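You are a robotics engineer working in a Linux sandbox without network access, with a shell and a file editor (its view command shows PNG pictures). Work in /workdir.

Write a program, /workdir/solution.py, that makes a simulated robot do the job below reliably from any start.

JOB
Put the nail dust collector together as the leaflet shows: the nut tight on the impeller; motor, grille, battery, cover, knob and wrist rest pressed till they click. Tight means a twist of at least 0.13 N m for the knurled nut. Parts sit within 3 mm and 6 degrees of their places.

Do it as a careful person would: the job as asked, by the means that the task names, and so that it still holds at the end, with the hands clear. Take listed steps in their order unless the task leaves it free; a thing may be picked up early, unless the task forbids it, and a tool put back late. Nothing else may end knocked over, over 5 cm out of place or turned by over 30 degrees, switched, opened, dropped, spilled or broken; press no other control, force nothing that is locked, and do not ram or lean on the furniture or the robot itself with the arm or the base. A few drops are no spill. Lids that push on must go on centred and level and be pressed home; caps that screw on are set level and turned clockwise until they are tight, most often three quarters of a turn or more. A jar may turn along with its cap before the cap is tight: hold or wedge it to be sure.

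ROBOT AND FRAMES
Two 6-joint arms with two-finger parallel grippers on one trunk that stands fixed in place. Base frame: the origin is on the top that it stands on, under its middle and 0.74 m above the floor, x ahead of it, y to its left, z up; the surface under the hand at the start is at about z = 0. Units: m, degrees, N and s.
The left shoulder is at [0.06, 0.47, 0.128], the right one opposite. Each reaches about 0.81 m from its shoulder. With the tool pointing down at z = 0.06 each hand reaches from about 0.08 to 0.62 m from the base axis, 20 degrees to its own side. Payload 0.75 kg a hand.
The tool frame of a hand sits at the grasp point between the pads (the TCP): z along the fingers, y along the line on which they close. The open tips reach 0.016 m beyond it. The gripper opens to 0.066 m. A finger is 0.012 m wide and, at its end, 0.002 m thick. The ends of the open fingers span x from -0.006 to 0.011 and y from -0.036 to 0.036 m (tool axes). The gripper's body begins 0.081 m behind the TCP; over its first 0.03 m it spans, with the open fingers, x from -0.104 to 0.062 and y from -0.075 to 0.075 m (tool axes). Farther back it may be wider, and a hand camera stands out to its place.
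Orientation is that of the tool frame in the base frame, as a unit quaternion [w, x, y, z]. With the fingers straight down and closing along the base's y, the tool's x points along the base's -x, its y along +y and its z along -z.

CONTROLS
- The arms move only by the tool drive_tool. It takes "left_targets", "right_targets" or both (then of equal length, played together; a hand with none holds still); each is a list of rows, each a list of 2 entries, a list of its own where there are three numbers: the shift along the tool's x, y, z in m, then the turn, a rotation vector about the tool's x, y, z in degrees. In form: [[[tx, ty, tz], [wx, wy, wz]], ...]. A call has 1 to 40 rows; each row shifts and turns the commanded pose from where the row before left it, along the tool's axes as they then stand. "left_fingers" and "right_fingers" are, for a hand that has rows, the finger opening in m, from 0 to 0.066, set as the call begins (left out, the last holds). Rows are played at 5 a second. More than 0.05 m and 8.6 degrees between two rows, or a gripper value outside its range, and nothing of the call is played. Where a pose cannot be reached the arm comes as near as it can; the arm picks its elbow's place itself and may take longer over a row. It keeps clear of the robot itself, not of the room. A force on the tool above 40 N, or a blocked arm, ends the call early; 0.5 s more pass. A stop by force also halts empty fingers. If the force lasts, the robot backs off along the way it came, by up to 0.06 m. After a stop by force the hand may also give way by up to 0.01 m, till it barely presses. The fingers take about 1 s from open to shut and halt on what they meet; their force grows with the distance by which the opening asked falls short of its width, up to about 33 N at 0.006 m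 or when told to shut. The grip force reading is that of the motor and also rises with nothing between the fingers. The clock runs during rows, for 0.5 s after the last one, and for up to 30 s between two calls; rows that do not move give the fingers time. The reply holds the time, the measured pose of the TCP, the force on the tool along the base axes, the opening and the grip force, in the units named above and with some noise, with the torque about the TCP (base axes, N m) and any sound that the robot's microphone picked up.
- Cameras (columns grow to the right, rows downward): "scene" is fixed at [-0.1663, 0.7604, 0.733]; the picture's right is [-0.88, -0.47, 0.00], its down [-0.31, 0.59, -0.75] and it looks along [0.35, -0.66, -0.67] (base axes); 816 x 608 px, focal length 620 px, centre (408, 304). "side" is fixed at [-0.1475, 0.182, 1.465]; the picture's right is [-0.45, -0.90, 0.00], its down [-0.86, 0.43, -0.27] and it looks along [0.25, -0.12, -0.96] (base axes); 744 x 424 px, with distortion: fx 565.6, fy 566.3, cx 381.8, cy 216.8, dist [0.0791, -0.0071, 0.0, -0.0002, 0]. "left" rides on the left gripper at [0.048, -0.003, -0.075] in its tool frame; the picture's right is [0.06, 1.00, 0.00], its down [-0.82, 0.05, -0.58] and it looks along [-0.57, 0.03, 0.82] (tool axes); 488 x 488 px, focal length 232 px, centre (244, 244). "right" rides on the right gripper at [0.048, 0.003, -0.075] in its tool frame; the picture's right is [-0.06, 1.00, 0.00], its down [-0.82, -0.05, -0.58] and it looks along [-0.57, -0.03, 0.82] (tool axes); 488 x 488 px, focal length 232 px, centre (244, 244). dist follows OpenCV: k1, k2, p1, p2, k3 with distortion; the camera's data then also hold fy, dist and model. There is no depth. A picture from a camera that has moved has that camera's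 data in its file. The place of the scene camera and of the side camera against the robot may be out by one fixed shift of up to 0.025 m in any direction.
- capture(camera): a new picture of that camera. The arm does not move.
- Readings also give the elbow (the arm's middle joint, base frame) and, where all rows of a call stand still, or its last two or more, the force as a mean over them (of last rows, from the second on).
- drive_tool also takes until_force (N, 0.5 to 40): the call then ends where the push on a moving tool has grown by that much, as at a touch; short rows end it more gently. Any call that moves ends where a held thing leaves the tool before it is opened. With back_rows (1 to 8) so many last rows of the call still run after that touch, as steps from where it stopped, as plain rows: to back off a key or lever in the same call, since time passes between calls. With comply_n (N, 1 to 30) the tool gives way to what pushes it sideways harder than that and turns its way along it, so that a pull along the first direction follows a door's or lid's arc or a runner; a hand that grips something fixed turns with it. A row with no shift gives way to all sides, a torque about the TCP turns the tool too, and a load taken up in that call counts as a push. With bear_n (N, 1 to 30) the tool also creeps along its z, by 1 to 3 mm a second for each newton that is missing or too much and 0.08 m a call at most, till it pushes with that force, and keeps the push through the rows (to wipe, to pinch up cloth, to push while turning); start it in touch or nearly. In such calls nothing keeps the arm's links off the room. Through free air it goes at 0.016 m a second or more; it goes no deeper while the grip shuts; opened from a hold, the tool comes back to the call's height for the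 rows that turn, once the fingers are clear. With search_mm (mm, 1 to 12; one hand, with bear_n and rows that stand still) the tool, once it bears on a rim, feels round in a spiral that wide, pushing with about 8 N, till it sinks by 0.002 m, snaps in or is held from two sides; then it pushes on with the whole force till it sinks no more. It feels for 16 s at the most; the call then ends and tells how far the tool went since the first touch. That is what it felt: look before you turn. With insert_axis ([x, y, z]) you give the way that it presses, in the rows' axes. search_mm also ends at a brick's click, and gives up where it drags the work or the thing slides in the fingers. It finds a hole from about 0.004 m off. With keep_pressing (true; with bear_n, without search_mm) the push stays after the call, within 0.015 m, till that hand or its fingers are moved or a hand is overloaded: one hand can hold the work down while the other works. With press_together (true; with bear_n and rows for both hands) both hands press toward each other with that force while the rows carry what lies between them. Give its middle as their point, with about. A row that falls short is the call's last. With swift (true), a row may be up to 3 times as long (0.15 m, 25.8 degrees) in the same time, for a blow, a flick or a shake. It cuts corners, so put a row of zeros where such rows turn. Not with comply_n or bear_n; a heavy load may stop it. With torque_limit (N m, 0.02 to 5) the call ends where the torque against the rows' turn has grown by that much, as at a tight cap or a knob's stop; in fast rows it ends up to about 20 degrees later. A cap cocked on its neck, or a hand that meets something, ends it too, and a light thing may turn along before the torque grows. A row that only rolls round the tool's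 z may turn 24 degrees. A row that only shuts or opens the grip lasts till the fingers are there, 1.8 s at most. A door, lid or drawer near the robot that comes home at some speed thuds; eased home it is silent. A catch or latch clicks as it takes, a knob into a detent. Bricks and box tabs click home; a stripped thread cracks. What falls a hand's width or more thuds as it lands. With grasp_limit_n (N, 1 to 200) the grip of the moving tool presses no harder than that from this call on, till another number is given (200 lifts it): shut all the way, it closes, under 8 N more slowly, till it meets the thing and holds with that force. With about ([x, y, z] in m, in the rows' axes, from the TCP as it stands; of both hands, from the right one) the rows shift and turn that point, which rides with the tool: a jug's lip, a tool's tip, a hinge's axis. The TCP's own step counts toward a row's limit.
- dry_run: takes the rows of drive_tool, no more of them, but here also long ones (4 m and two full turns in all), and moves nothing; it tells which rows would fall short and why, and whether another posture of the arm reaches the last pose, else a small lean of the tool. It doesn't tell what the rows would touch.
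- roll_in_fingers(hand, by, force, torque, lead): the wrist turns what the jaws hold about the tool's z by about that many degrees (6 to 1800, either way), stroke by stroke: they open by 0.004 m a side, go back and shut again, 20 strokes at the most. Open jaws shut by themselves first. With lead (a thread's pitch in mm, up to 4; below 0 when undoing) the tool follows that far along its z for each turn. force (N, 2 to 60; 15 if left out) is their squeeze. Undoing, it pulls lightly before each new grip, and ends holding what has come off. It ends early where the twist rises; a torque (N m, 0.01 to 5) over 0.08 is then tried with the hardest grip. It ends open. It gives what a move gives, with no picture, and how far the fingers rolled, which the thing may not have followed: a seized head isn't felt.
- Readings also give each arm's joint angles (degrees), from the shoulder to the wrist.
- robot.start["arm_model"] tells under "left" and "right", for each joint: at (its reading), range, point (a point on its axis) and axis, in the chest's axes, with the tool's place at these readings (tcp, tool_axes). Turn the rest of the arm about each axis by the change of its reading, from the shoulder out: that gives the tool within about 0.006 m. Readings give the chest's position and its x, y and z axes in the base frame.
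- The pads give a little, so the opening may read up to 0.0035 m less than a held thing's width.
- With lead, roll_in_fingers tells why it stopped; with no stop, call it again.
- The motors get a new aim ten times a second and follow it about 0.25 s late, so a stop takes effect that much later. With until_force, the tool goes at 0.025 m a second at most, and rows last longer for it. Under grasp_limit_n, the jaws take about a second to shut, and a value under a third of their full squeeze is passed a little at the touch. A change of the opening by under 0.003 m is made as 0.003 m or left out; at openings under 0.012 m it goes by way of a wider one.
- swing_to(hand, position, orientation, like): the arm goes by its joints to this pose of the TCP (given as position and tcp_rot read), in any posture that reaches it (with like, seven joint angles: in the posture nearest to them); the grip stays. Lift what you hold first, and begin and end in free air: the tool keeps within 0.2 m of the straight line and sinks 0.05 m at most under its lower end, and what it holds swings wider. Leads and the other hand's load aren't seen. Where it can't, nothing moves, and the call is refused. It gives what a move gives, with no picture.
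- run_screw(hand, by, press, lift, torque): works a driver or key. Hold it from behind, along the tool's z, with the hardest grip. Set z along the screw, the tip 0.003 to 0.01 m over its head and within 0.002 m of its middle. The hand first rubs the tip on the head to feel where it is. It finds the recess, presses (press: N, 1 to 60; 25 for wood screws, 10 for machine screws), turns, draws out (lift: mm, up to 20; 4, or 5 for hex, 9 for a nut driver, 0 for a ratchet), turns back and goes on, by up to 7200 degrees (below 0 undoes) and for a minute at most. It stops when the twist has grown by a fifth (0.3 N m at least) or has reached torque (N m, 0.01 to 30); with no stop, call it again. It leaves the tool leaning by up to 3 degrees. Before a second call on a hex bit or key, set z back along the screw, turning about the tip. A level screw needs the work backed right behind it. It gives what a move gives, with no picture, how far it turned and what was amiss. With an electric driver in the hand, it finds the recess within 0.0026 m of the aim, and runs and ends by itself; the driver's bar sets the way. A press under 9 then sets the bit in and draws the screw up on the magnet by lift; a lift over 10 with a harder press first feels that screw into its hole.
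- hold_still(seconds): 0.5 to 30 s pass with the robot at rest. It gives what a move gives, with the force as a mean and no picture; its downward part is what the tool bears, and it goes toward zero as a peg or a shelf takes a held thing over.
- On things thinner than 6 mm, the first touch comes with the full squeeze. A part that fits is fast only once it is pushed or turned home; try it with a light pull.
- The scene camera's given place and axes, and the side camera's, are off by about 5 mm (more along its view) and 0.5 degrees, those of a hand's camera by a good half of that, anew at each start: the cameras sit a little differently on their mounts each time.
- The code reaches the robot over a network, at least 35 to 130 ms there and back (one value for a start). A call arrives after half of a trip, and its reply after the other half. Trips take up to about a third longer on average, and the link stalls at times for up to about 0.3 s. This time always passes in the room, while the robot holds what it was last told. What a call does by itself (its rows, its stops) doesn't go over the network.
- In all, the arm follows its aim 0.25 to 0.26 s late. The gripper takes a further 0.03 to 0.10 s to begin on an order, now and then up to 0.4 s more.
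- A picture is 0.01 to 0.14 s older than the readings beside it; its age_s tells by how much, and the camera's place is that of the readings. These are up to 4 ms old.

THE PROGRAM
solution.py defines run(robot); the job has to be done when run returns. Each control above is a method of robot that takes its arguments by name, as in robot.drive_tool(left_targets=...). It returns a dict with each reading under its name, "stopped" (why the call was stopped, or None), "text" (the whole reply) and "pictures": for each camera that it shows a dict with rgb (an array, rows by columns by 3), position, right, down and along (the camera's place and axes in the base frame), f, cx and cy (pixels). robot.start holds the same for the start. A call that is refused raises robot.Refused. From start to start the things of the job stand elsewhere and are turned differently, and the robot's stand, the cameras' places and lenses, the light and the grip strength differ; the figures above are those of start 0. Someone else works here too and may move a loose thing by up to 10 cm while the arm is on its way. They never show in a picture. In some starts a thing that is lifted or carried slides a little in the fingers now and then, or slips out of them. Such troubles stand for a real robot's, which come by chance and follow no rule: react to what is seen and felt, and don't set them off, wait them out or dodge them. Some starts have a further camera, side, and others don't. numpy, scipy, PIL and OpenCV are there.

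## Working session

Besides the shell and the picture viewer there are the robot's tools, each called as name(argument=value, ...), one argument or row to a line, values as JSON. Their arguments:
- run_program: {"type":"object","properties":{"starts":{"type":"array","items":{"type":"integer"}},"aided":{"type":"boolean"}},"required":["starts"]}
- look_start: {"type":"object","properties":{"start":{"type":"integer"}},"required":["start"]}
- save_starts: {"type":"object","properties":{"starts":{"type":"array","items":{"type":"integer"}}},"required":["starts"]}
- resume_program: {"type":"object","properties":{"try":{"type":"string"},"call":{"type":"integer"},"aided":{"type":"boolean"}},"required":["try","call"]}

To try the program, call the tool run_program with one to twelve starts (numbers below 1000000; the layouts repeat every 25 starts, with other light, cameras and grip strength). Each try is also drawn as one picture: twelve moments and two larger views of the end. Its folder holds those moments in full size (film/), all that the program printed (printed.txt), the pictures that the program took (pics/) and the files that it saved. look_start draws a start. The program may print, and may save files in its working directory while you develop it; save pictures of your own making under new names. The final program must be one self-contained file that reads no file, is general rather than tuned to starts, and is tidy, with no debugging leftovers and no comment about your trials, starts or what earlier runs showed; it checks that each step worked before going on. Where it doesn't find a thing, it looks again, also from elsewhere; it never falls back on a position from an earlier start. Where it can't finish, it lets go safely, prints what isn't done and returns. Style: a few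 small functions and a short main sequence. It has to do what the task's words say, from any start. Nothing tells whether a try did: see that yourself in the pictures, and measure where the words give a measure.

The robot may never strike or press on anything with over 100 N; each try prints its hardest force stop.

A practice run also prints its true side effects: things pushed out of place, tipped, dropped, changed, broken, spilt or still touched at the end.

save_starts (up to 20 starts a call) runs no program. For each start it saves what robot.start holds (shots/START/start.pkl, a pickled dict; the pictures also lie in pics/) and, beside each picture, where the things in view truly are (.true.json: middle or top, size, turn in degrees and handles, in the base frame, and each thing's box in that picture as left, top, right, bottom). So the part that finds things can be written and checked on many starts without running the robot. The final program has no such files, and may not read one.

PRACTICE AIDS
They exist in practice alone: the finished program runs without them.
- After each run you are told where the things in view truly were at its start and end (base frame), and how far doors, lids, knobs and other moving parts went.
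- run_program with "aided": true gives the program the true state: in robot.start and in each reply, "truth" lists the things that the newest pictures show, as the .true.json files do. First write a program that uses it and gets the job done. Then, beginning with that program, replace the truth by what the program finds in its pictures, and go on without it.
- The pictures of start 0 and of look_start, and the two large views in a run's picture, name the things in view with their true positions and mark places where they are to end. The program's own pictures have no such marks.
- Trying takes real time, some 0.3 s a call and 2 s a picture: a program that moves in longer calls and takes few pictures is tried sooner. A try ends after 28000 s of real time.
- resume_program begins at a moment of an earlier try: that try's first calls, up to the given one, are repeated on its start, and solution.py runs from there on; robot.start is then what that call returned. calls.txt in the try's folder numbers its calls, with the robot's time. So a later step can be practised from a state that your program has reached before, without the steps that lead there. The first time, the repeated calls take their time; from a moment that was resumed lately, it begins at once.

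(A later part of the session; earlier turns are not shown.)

```bash
cd /workdir; ls; ls dev src; cat src/a_geo.py src/b_parts.py
```

```text
dev
pics
runs
shots
solution.py
src
start0
dev:
Ts.pkl
Ts2.pkl
Ts3.pkl
W005.pkl
an1.py
ba.py
base0.py
base1.py
cal007.pkl
f1.py
f2.py
geo.py
h1.py
h2.py
h3.py
h4.py
hook.py
k1.py
k2.py
k3.py
k4.py
k5.py
kin.pkl
lay.py
leaf.py
lg.py
m.png
m0.png
m14.png
m2.png
mk.sh
mont.py
off.py
p1.py
p2.py
st.py
t1.py
t2.py
t3.py
t4.py
t5.py
t6.py
t7.py
t8.py
v1.py
x1.py

src:
a_geo.py
b_parts.py
c_arm.py
d_see.py
e_find.py
f_bench.py
"""Puts the nail dust collector together with two arms and their hand cameras.

Lengths are in mm, poses are 4x4 matrices in the base frame, joint angles are in radians.
"""
import itertools
from collections import namedtuple
from dataclasses import dataclass, field

import cv2
import numpy as np
from numpy.linalg import inv, norm
from scipy.optimize import least_squares
from scipy.spatial.transform import Rotation

X, Y, Z = np.eye(3)
DEG = np.pi / 180
DOWN = np.diag([-1.0, 1.0, -1.0, 1.0])


# ---------------------------------------------------------------- geometry

def pose(position=(0, 0, 0), rotation=np.eye(3)):
    matrix = np.eye(4)
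    matrix[:3, :3], matrix[:3, 3] = rotation, position
    return matrix


def twist(vector):
    """The pose made of a shift and a rotation vector."""
    return pose(vector[:3], cv2.Rodrigues(np.array(vector[3:], float))[0])


def untwist(matrix):
    return np.r_[matrix[:3, 3], Rotation.from_matrix(matrix[:3, :3]).as_rotvec()]


def turn(axis, degrees):
    return twist(np.r_[0, 0, 0, axis * degrees * DEG])


def at(x=0.0, y=0.0, z=0.0, yaw=0.0):
    return pose((x, y, z)) @ turn(Z, yaw)


def apply(matrix, points):
    return points @ matrix[:3, :3].T + matrix[:3, 3]


def heading(vector):
    return np.arctan2(vector[1], vector[0]) / DEG


def gap(start, goal):
    """The shift and the turn from one pose to another, along the base axes."""
    return np.r_[goal[:3, 3] - start[:3, 3], untwist(goal @ inv(start))[3:]]


def spread(shift, degrees):
    """Six standard deviations from those of the shift and of the turn."""
    return np.r_[np.ones(3) * shift, np.ones(3) * degrees * DEG]


def box(a, b, z0, z1, r=0.0, x=0.0, y=0.0):
    """An upright prism with the half sides a and b and the corner radius r."""
    return x, y, a, b, r, z0, z1


def disc(r, z0, z1, x=0.0, y=0.0):
    return box(r, r, z0, z1, r, x, y)


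def side_distance(prism, points):
    x, y, a, b, r = prism[:5]
    u, v = np.abs(points[..., 0] - x) - a + r, np.abs(points[..., 1] - y) - b + r
    return np.hypot(np.maximum(u, 0), np.maximum(v, 0)) + np.minimum(np.maximum(u, v), 0) - r


def distance(prism, points):
    height = np.maximum(prism[5] - points[..., 2], points[..., 2] - prism[6])
    return np.maximum(side_distance(prism, points), height)


def line(start, end, count):
    """Edge samples along a line: rows of a point and a direction."""
    start, end = np.array(start, float), np.array(end, float)
    points = start + np.outer((np.arange(count) + 0.5) / count, end - start)
    return np.c_[points, np.tile((end - start) / norm(end - start), (count, 1))]


def rim(prism, z, step):
    """Edge samples round a prism at the height z."""
    x, y, a, b, r = prism[:5]
    corners = np.array([(a - r, b - r, 0), (r - a, b - r, 0), (r - a, r - b, 0), (a - r, r - b, 0)]) + (x, y, z)
    samples = []
    for k, (corner, following) in enumerate(zip(corners, np.roll(corners, -1, 0))):
        count = round(r * np.pi / 2 / step)
        angle = (k + (np.arange(count) + 0.5) / max(count, 1)) * np.pi / 2
        out = np.c_[np.cos(angle), np.sin(angle), 0 * angle]
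        samples.append(np.c_[corner + r * out, np.cross(Z, out)])
        out = r * turn(Z, 90 * k + 90)[:3, 0]
        if norm(following - corner) > 1:
            samples.append(line(corner + out, following + out, max(1, int(norm(following - corner) / step))))
    return np.vstack(samples)


def moved(matrix, samples):
    return np.c_[apply(matrix, samples[:, :3]), samples[:, 3:] @ matrix[:3, :3].T]


class Shape:
    """Prisms less hollows, with the edges and the round walls that show in a picture.

    Blanks are the parts of it that have another colour.
    """

    def __init__(self, solids, edges, hollows=(), walls=(), blanks=()):
        self.solids, self.edges, self.hollows, self.walls, self.blanks = solids, np.vstack(edges), hollows, walls, blanks
        self.radius = max(np.hypot(abs(x) + a - r, abs(y) + b - r) + r for x, y, a, b, r, _, _ in solids)

    def distance(self, points):
        result = np.min([distance(solid, points) for solid in self.solids], 0)
        for hollow in self.hollows:
            result = np.maximum(result, -distance(hollow, points))
        return result

    def outline(self, eye):
        """The edges and, as seen from the eye, the flanks of the round walls."""
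        samples = [self.edges]
        for x, y, r, _, _, z0, z1 in self.walls:
            towards = eye[:2] - (x, y)
            half = np.arccos(min(1, r / norm(towards))) / DEG
            for angle in heading(towards) + np.array([half, -half]):
                foot = (x, y, 0) + r * turn(Z, angle)[:3, 0]
                samples.append(line(foot + z0 * Z, foot + z1 * Z, max(2, int((z1 - z0) / 2.5))))
        return np.vstack(samples)


# ---------------------------------------------------------------- the kit

WELL, BAY, SHAFT, PEGS = (-20.15, 30.0), (-2.1, -71.2), (-69.0, -71.0), (72.0, 0.0)


def housing_shape():
    body, bay = box(95, 105, 3, 69, 7.5), box(35.7, 19.7, 29, 99, 0, *BAY)
    recess, tray = box(67.2, 67.2, 61, 99, 0, *WELL), box(63.2, 63.2, 45.6, 99, 0, *WELL)
    well, seat = disc(57.8, 11, 99, *WELL), box(16.7, 16.7, 5, 99, 0, *WELL)
    pins = [disc(3, 69, 80, *SHAFT), disc(4, 69, 81, PEGS[0], -60), disc(4, 69, 81, PEGS[0], 60)]
    edges = [rim(body, 69, 7), rim(body, 3, 14), rim(recess, 69, 9), rim(bay, 69, 7),
             rim(well, 45.6, 10), rim(well, 11, 10), rim(seat, 11, 6)]
    edges += [rim(box(3, 3, 0, 0, 0, WELL[0], WELL[1] + y), 5, 6) for y in (-8, 8)]
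    return Shape([body, *pins], edges, [recess, tray, well, seat, bay])


def leaflet_shape(lean=153):
    steps = [box(95 - k * lean / 16, 210, 0, 33 * k + 33, 0, 95 + k * lean / 16, 0) for k in range(8)]
    corners = [(0, -210, 0), (0, 210, 0), (lean, 210, 265), (lean, -210, 265)]
    return Shape(steps, [line(corners[k - 1], corners[k], 25) for k in range(4)])


def motor_shape(a=16, t=6, r=14.5, h=18, s=2.2):
    plate, can, shaft = box(a, a, 0, t), disc(r, t, h), disc(s, h, 40)
    corners = [line((x, y, 0), (x, y, t), 2) for x in (a, -a) for y in (a, -a)]
    return Shape([plate, can, shaft], [rim(plate, 0, 3), rim(plate, t, 3), rim(can, h, 3), rim(shaft, 40, 3), *corners],
                 walls=[can, shaft])


def impeller_shape(r=52, t=2, hub=11.7, hole=3.15):
    plate, boss = disc(r, 0, t), disc(hub, t, 12)
    return Shape([plate, boss], [rim(plate, t, 5), rim(boss, 12, 2.5), rim(disc(hole, 0, 12), 12, 1.5)])


def nut_shape(top=11.6, r=12, hole=3.25):
    return Shape([disc(top, 0, 9)], [rim(disc(top, 0, 9), 9, 2), rim(disc(hole, 0, 9), 9, 1.5), rim(disc(r, 0, 9), 0, 3)])


def filter_shape(a=62.5, t=13, inner=57.35, bar=3.95, r=8.6):
    frame, knob = box(a, a, 0, t), disc(r, t, 26)
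    panes = [box((inner - bar) / 2, inner, -1, t + 0.1, 0, side * (inner + bar) / 2) for side in (1, -1)]
    return Shape([frame, knob], [rim(frame, t, 5), rim(frame, 0, 9), rim(knob, 26, 2.5), *(rim(p, t, 7) for p in panes)],
                 blanks=panes)


def grille_shape(a=66.5, t=5, inner=59.7, r=16.45):
    frame, knob = box(a, a, 0, t), disc(r, t, 17)
    return Shape([frame, knob], [rim(frame, t, 5), rim(frame, 0, 9), rim(box(inner, inner, 0, t), t, 7), rim(knob, 17, 3)])


def block_shape(a, b, h, r):
    body = box(a, b, 0, h, r)
    return Shape([body], [rim(body, h, 3), rim(body, 0, 4)])


def knob_shape(top=11.1, r=11.8, h=14.8):
    return Shape([disc(top, 0, h)], [rim(disc(top, 0, h), h, 2), rim(disc(r, 0, h), 0, 3)], walls=[disc(r, 1, h - 3)])


def rest_shape():
    body = box(90, 19, 7, 19, 7)
    return Shape([box(90, 19, 0, 26, 7)], [rim(body, 13, 4)])


@dataclass
class Lie:
    """One way in which a thing can lie on the table."""
    levels: tuple  # two heights between which its plan stays the same
    period: float  # the turn after which it looks the same, 0 if it is round
    pose: np.ndarray = field(default_factory=at)


@dataclass
class Thing:
    """Something on the table, with all that is needed to find it, hold it and fit it."""
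    name: str
    shape: Shape
    colour: tuple  # ranges of red over green, blue over green and brightness, in logs against the table
    lies: list
    width: float = 0.0  # between the fingers
    grip: float = 0.0  # height of the fingertips over its foot
    seat: np.ndarray = None  # its pose in the housing
    place: np.ndarray = None  # its pose as last seen


ANY = (-9, 9)
WHITE, METAL = ((0.11, 0.36), (-0.03, 0.2), (-0.9, 9)), ((0.09, 0.36), (-0.01, 0.3), ANY)
GREY, MINT = ((0.06, 0.36), (0.04, 0.3), (-9, 0.1)), ((-0.1, 0.12), (-0.05, 0.16), (0.1, 9))
ORANGE, BRASS = ((0.6, 9), (-9, -0.2), ANY), ((0.1, 0.62), (-9, -0.1), ANY)
BLUE, GREEN, PINK = ((-9, 0.05), (0.22, 9), ANY), ((-9, -0.11), (-9, 0.05), ANY), ((0.38, 9), (-0.05, 0.45), ANY)


def kit():
    on_its_side = Lie((15, 15), 360, at(-12, 0, 16.4) @ turn(Y, 94.4))
    return [
        Thing("housing", housing_shape(), WHITE, [Lie((5, 67), 360)]),
        Thing("leaflet", leaflet_shape(), WHITE, [Lie((0, 1), 360)]),
        Thing("motor", motor_shape(), METAL, [on_its_side, Lie((2, 8), 90)], 30, 8, at(*WELL, 5)),
        Thing("impeller", impeller_shape(), ORANGE, [Lie((0, 3), 0)], 23.4, 3.5, at(*WELL, 24)),
        Thing("nut", nut_shape(), BRASS, [Lie((2, 8), 0)], 24, 1.5, at(*WELL, 36)),
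        Thing("filter", filter_shape(), BLUE, [Lie((12, 12), 180)], 17.2, 15, at(*WELL, 45.6)),
        Thing("grille", grille_shape(), GREY, [Lie((2, 5), 90)], 32.9, 6.5, at(*WELL, 61)),
        Thing("battery", block_shape(35, 19, 42, 1), GREEN, [Lie((4, 40), 180)], 38, 31, at(*BAY, 29)),
        Thing("cover", block_shape(38.5, 22.5, 16, 3), MINT, [Lie((15, 15), 180)], 45, 3, at(*BAY, 69)),
        Thing("knob", knob_shape(), METAL, [Lie((3, 14), 0)], 24, 3, at(*SHAFT, 69)),
        Thing("rest", rest_shape(), PINK, [Lie((6, 20), 180)], 38, 6, at(*PEGS, 69, 90)),
    ]


def fixture_shape():
    """The robot's own post and the feet of its arms."""
    pole = [disc(26, z, z + 30, -0.27 * (z - 45)) for z in range(100, 600, 30)]
    feet = [box(150, 102, 0, 25, 60, 10, y) for y in (470, -470)] + [disc(70, 0, 150, 60, y) for y in (470, -470)]
    return Shape([disc(47, 0, 110), *pole, *feet], [np.zeros((0, 6))])
```

```bash
cd /workdir; cat src/c_arm.py src/d_see.py
```

```text
# ---------------------------------------------------------------- arms

JOINTS = [0, 1, 3, 4, 5, 6]
BAND = np.array([0.28, 0.45, 0.3, 0.15, 0.18, 0.15]) * DEG
STILL = [[0, 0, 0], [0, 0, 0]]
OPEN = 66.0


def camera_pose(picture):
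    axes = Rotation.from_matrix(np.c_[picture["right"], picture["down"], picture["along"]])
    return pose(np.array(picture["position"]) * 1000, axes.as_matrix())


class Arm:
    """One arm. A joint truly stands at its reading plus an offset, and trails its aim by
    a bias and by the dead band of its friction; both are allowed for in every move."""

    def __init__(self, robot, side):
        self.robot, self.side = robot, side
        model, chest = robot.start["arm_model"][side], np.array(robot.start["chest position"])
        self.q0 = np.radians(model["at"])[JOINTS]
        self.limits = np.radians(model["range"])[JOINTS]
        self.pivots = (np.array(model["point"])[JOINTS] + chest) * 1000
        self.axes = np.array([axis / norm(axis) for axis in np.array(model["axis"])[JOINTS]])
        rotation = Rotation.from_matrix(np.transpose(model["tool_axes"])).as_matrix()
        self.tool0 = pose((model["tcp"] + chest) * 1000, rotation)
        self.given_mount = inv(self.tool0) @ camera_pose(robot.start["pictures"][side])
        self.mount = self.given_mount
        self.offset, self.bias = np.zeros(6), np.zeros(6)
        self.read(robot.start)
        self.aim = self.q.copy()

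    @property
    def tool(self):
        return self.forward(self.q + self.offset)

    def chain(self, q):
        """The tool's pose at these joint angles, and its Jacobian."""
        link, axes, pivots = np.eye(4), [], []
        for axis, pivot, angle in zip(self.axes, self.pivots, q - self.q0):
            axes.append(link[:3, :3] @ axis)
            pivots.append(apply(link, pivot))
            rotation = cv2.Rodrigues(axis * angle)[0]
            link = link @ pose(pivot - rotation @ pivot, rotation)
        tool = link @ self.tool0
        return tool, np.c_[np.cross(axes, tool[:3, 3] - np.array(pivots)), axes].T

    def forward(self, q):
        return self.chain(q)[0]

    def inverse(self, goal, q):
        """The joint angles near q that put the tool at the goal, or None."""
        for _ in range(30):
            tool, jacobian = self.chain(q)
            error = gap(tool, goal)
            if np.abs(error / spread(0.003, 0.001)).max() < 1:
                return q
            step = np.linalg.solve(jacobian.T @ jacobian + 1e-5 * np.eye(6), jacobian.T @ error)
            q = q + step * min(1, 0.5 / np.abs(step).max())
        return None

    def bearing(self, point):
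        return heading(point[:2] - self.pivots[0, :2])

    def posture(self, goal):
        """Joint readings that reach the goal well within the arm's limits, or None."""
        wrist = apply(goal, -200 * Z)
        if not 170 < norm(wrist - self.pivots[1]) < 598:
            return None
        q = np.radians([0.0, 0, 80, 0, 90, 0])
        q[0] = (self.bearing(wrist) - self.bearing(self.forward(q)[:3, 3])) * DEG * self.axes[0, 2]
        tool, jacobian = self.chain(q)
        q[5] = gap(tool, goal)[3:] @ jacobian[3:, 5]
        q = self.inverse(goal, q)
        if q is None:
            return None
        q = (q - self.offset + np.pi) % (2 * np.pi) - np.pi
        inside = (q > self.limits[:, 0] + 4 * DEG).all() and (q < self.limits[:, 1] - 4 * DEG).all()
        return q if inside and abs(q[3]) < 100 * DEG and q[4] > 12 * DEG else None

    def read(self, reply):
        w, x, y, z = reply[self.side + "_tcp_rot"]
        tool = pose(np.array(reply[self.side + "_position"]) * 1000, Rotation.from_quat([x, y, z, w]).as_matrix())
        angles = np.radians(reply[self.side + "_joint angles"])[JOINTS]
        q = self.inverse(tool, angles)
        self.q = angles if q is None else q
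        self.opening = reply[self.side + "_width"] * 1000
        self.force = np.array(reply[self.side + "_ft_force"])
        self.reply = reply

    def drive(self, rows, opening=None, **options):
        """Plays rows; tells whether they ran to their end."""
        options[self.side + "_targets"] = rows
        if opening is not None:
            options[self.side + "_fingers"] = float(np.clip(opening, 0, OPEN)) / 1000
        self.read(self.robot.drive_tool(**options))
        whole = not self.reply["stopped"] and "out of reach" not in self.reply["text"]
        if not whole:
            self.aim = self.q.copy()
        return whole

    def play(self, aims, rest=1, **options):
        """Leads the commanded pose through these joint aims."""
        poses = [self.forward(aim) for aim in [self.aim, *aims]]
        steps = [untwist(inv(a) @ b) for a, b in zip(poses, poses[1:])]
        rows = [[(step[:3] / 1000).tolist(), (step[3:] / DEG).tolist()] for step in steps] + [STILL] * rest
        self.aim = aims[-1]
        return all(self.drive(rows[k:k + 40], **options) for k in range(0, len(rows), 40))

    def follow(self, path, free=True, **options):
        """Takes the joints through these readings; in free air it learns their bias."""
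        aims, aim, last, way = [], self.aim, self.q, np.zeros(6)
        for q in path:
            moving = np.abs(q - last) > 0.02 * DEG
            way = np.where(moving, np.sign(q - last), way)
            aim = np.where(moving, q + self.bias + way * BAND, aim)
            last = np.where(moving, q, last)
            aims.append(aim)
        whole = self.play(aims, **options)
        if whole and free:
            lag = np.where(way != 0, self.aim - self.q - way * BAND, self.bias)
            self.bias = np.clip(lag, -1.2 * DEG, 1.2 * DEG)
            self.aim = self.aim - lag + self.bias
        return whole

    def ramp(self, start, end, stride=32):
        """Joint readings from start to end, one a row, eased in and out."""
        poses = [self.forward(q) for q in np.linspace(start, end, 9)]
        steps = np.array([gap(a, b) for a, b in zip(poses, poses[1:])])
        rows = 8 * max(norm(steps[:, :3], axis=1).max() / stride, norm(steps[:, 3:], axis=1).max() / DEG / 7)
        speed = np.r_[0.3, 0.7, np.ones(int(rows)), 0.6, 0.3, 0.1] if rows > 1 else np.array([0.7, 0.3])
        return [start + share * (end - start) for share in np.cumsum(speed) / speed.sum()]

    def straight(self, goal, stride=12, **options):
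        """Moves the tool along a straight line."""
        start, q, path = self.tool, self.q + self.offset, []
        step = gap(start, goal)
        rows = int(max(norm(step[:3]) / stride, norm(step[3:]) / DEG / 4))
        speed = np.r_[0.5, np.ones(rows), 0.4, 0.15] if rows else np.array([0.7, 0.3])
        for share in np.cumsum(speed) / speed.sum():
            rotation = (twist(share * step) @ start)[:3, :3]
            q = self.inverse(pose(start[:3, 3] + share * step[:3], rotation), q)
            if q is None:
                return False
            path.append(q - self.offset)
        return self.follow(path, **options)

    def settle(self, goal, near=0.4, grip=np.eye(4), tries=8):
        """Brings the frame at grip in the tool to the goal, its last bit by the wrist alone."""
        for _ in range(tries):
            error = gap(self.tool @ grip, goal)
            if norm(error[:2]) > 3 + near or abs(error[2]) > 1 + near or norm(error[3:5]) > 1.2 * DEG:
                self.straight(goal @ inv(grip))
            elif norm(error[:2]) > near or abs(error[5]) > 0.5 * near * DEG:
                self.trim(error, grip)
            else:
                return True
        return False

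    def trim(self, error, grip):
        tool, jacobian = self.chain(self.q + self.offset)
        lever = tool[:3, :3] @ grip[:3, 3]
        effect = np.r_[(jacobian[:3] + np.cross(jacobian[3:].T, lever).T)[:2], jacobian[5:]][:, 3:]
        step = np.r_[0, 0, 0, np.linalg.lstsq(effect, error[[0, 1, 5]], rcond=None)[0]]
        self.follow([self.q + np.clip(step, -3 * DEG, 3 * DEG)])

    def fingers(self, opening, **options):
        self.drive([STILL] * 6, opening, **options)

    def look(self):
        picture = self.robot.capture(camera=self.side)["pictures"][self.side]
        q = self.inverse(camera_pose(picture) @ inv(self.given_mount), self.q)
        self.q = self.q if q is None else q
        return View(self, picture)


# ---------------------------------------------------------------- seeing

FINGER = np.array([(16.9, 21.9, -28.5), (8.75, 0.07, 15.5), (-1.6, 0, 15.5), (-26.3, 6.9, -52.5)])
STEPS = np.r_[1:10, 10:40:2, 40:140:3]


def sample(image, pixels, blend=cv2.INTER_LINEAR):
    pixels = np.asarray(pixels, np.float32)
    return cv2.remap(image, pixels[..., 0], pixels[..., 1], blend)


class View:
    """A picture of a hand camera with the posture that it was taken in."""

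    def __init__(self, arm, picture):
        self.arm, self.q, self.opening = arm, arm.q.copy(), arm.opening
        self.focal, self.centre = picture["f"], np.array([picture["cx"], picture["cy"]]) - 0.5
        self.rgb = picture["rgb"].astype(np.float32)
        self.soft = cv2.GaussianBlur(self.rgb, (0, 0), 0.7)
        self.light = cv2.GaussianBlur((self.rgb / 255) ** 2.2, (0, 0), 0.7)
        red, green, blue = cv2.split(np.log(self.soft + 6))
        self.tint = np.dstack([red - green, blue - green, green])
        rows, columns = np.indices(red.shape)
        rays = np.dstack([columns - self.centre[0], rows - self.centre[1], 0 * red + self.focal])
        self.rays = np.float32(rays / norm(rays, axis=2, keepdims=True))
        self.free = self.mask()

    @property
    def tool(self):
        return self.arm.forward(self.q + self.arm.offset)

    @property
    def camera(self):
        return self.tool @ self.arm.mount

    def project(self, points):
        """Pixels of points that are given in the camera's frame."""
        return points[..., :2] / np.maximum(points[..., 2:], 1) * self.focal + self.centre

    def mask(self):
        """1 where the picture is clear of its border and of the fingers."""
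        free = np.zeros(self.rgb.shape[:2], np.uint8)
        free[3:-12, 3:-3] = 1
        for side in (1, -1):
            corners = (FINGER + Y * self.opening / 2) * (1, side, 1)
            back, top, tip, inner = self.project(apply(inv(self.arm.mount), corners))
            knee = top + (back - top) * min(1, (15 + self.opening ** 2 / 60) / (back - top)[1])
            foot = tip + 2 * (inner - tip)
            corners = np.int32([knee, top, tip, foot, foot + (side * 600, 0), knee + (side * 600, 0)])
            cv2.fillPoly(free, [corners], 0)
            cv2.polylines(free, [corners], True, 0, 7)
        return free.astype(np.float32)

    def normals(self, samples):
        pixels = self.project(samples[:, :3])
        along = self.project(samples[:, :3] + 0.1 * samples[:, 3:]) - pixels
        along /= norm(along, axis=1, keepdims=True) + 1e-9
        return pixels, along[:, ::-1] * (1, -1)

    def profile(self, image, pixels, normals, steps, blend=cv2.INTER_LINEAR):
        """The change of colour across edges, at these steps along their normals."""
        spots = pixels[:, None] + normals[:, None] * steps[..., None]
        along = normals[:, None, ::-1] * (-1.5, 1.5)
        values = sum(sample(image, spots + k * along, blend) for k in (-1, 0, 1)) / 3
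        return values[:, 2:] - values[:, :-2]

    def edges(self, samples, reach, faint):
        """For edge samples in the camera's frame: the edges found, their normals and weights."""
        pixels, normals = self.normals(samples)
        steps = np.arange(-reach - 1, reach + 1.1, 0.5)
        change = norm(self.profile(self.soft, pixels, normals, steps[None]), axis=2) / np.sqrt(3)
        peaks = change[:, 1:-1] * (change[:, 1:-1] >= np.maximum(np.maximum(change[:, 2:], change[:, :-2]), faint))
        best = (np.sqrt(peaks) * np.exp(-1.4 * (steps[2:-2] / reach) ** 2)).argmax(1)
        strength, offset = peaks[np.arange(len(peaks)), best], steps[2:-2][best]
        for _ in range(2):
            slope = self.profile(self.light, pixels, normals, offset[:, None] + np.arange(-2, 3), cv2.INTER_CUBIC)
            a, b, c = (slope * slope[:, 1:2]).sum(2).T
            offset = offset + np.clip(0.5 * (a - c) / np.minimum(a - 2 * b + c, -1e-9), -0.7, 0.7)
        return pixels + normals * offset[:, None], normals, np.minimum(strength, 12) / 12

    def grain(self, blur):
        """A map of the direction of the edges, as the cosine and sine of twice its angle."""
        u, v = (cv2.Sobel(self.soft, cv2.CV_32F, *order, scale=1 / 8) for order in ((1, 0), (0, 1)))
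        uu, vv, uv = (u * u).mean(2), (v * v).mean(2), (u * v).mean(2)
        weight = self.free / np.sqrt((uu + vv + 4) * (uu + vv + 60))
        return cv2.GaussianBlur(np.dstack([(uu - vv) * weight, 2 * uv * weight]), (0, 0), blur)

    def visible(self, shape, place, others=()):
        """The edge samples of a shape that neither it, the others nor the fingers hide."""
        camera = self.camera
        samples = shape.outline(apply(inv(place), camera[:3, 3]))
        samples = samples[sample(self.free, self.project(apply(inv(camera) @ place, samples[None, :, :3])))[0] > 0.9]
        if not len(samples):
            return samples
        points = apply(place, samples[:, :3])
        rays = camera[:3, 3] - points
        trail = points[:, None] + (rays / norm(rays, axis=1, keepdims=True))[:, None] * STEPS[:, None]
        seen = shape.distance(apply(inv(place), trail)).min(1) > -0.1
        for other, other_place in others:
            if other.distance(apply(inv(other_place), trail[::8, ::4])).min() < 30:
                seen &= other.distance(apply(inv(other_place), trail[:, 3:])).min(1) > 1.2
        return samples[seen]


def refine(view, samples, frame, slack, x, reaches, faint=2.0):
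    """Draws edge samples, given in a frame, onto the picture's edges by a twist x of that frame.

    Gives the twist and the share of the samples that came to lie on an edge.
    """
    to_camera = inv(view.camera) @ frame
    for reach in reaches:
        found, normals, weight = view.edges(moved(to_camera @ twist(x), samples), reach, faint)
        noise = 0.3 + 0.15 * reach ** 1.3
        for _ in range(4):
            local = apply(twist(x), samples[:, :3])
            points = apply(to_camera, local)
            miss = ((view.project(points) - found) * normals).sum(1)
            depth = np.maximum(points[:, 2:], 1)
            pull = np.c_[normals, -(normals * points[:, :2]).sum(1) / depth[:, 0]] * view.focal / depth
            pull = pull @ to_camera[:3, :3]
            jacobian = np.c_[pull, np.cross(local - x[:3], pull)]
            weighted = jacobian.T * weight / (noise ** 2 + (2 * miss) ** 2)
            x = x - np.linalg.solve(weighted @ jacobian + np.diag(slack ** -2), weighted @ miss + x / slack ** 2)
    return x, np.mean(np.sqrt(weight) * np.exp(-(miss / 0.9) ** 2))


def guesses(view, samples, frame, slack, count):
    """The few distinct twists within the slack that put most samples on edges."""
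    to_camera = inv(view.camera) @ frame
    twists = np.random.default_rng(0).uniform(-2, 2, (2000, 6)) * slack
    turned = Rotation.from_rotvec(twists[:, 3:]).as_matrix() @ samples[:, :3].T
    pixels = view.project(apply(to_camera, turned.transpose(0, 2, 1) + twists[:, None, :3]))
    u, v = view.normals(moved(to_camera, samples))[1].T
    score = (sample(view.grain(1.5), pixels) * np.c_[u * u - v * v, 2 * u * v]).sum((1, 2))
    for _ in range(count):
        best = score.argmax()
        yield twists[best]
        score[norm(pixels - pixels[best], axis=2).mean(1) < 3] = -np.inf


def fit(view, shape, frame, slack, body=np.eye(4), others=()):
    """Fits a shape that lies near frame @ body; the slack is along the frame's axes.

    Gives its pose and how well it matches, from 0 to 1.
    """
    samples = moved(body, view.visible(shape, frame @ body, others))
    if len(samples) < 12:
        return frame @ body, 0.0
    starts = [np.zeros(6), *guesses(view, samples, frame, slack, 4)]
    x = max((refine(view, samples, frame, slack, x, (6, 4, 3, 2)) for x in starts), key=lambda r: r[1])[0]
    samples = moved(body, view.visible(shape, frame @ twist(x) @ body, others))
    if len(samples) < 12:
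        return frame @ body, 0.0
    x, match = refine(view, samples, frame, slack, x, (3, 2, 2))
    return frame @ twist(x) @ body, match * min(1, len(samples) / len(shape.edges) / 0.25)


def fit_mount(view):
    """Finds where the camera truly sits on the hand, from the open fingers in its picture."""
    half = np.vstack([line(*FINGER[:2], 20)[5:-1], line(*FINGER[1:3], 7)[2:-2], line(*FINGER[2:], 20)[1:-4]])
    half[:, 1] += view.opening / 2
    samples = moved(inv(view.arm.mount), np.r_[half, half * (1, -1, 1, 1, -1, 1)])
    x, match = refine(view, samples, view.camera, spread(3, 0.3), np.zeros(6), (22, 16, 10, 6, 4, 3, 2), faint=6)
    return view.arm.mount @ inv(twist(x)), match
```

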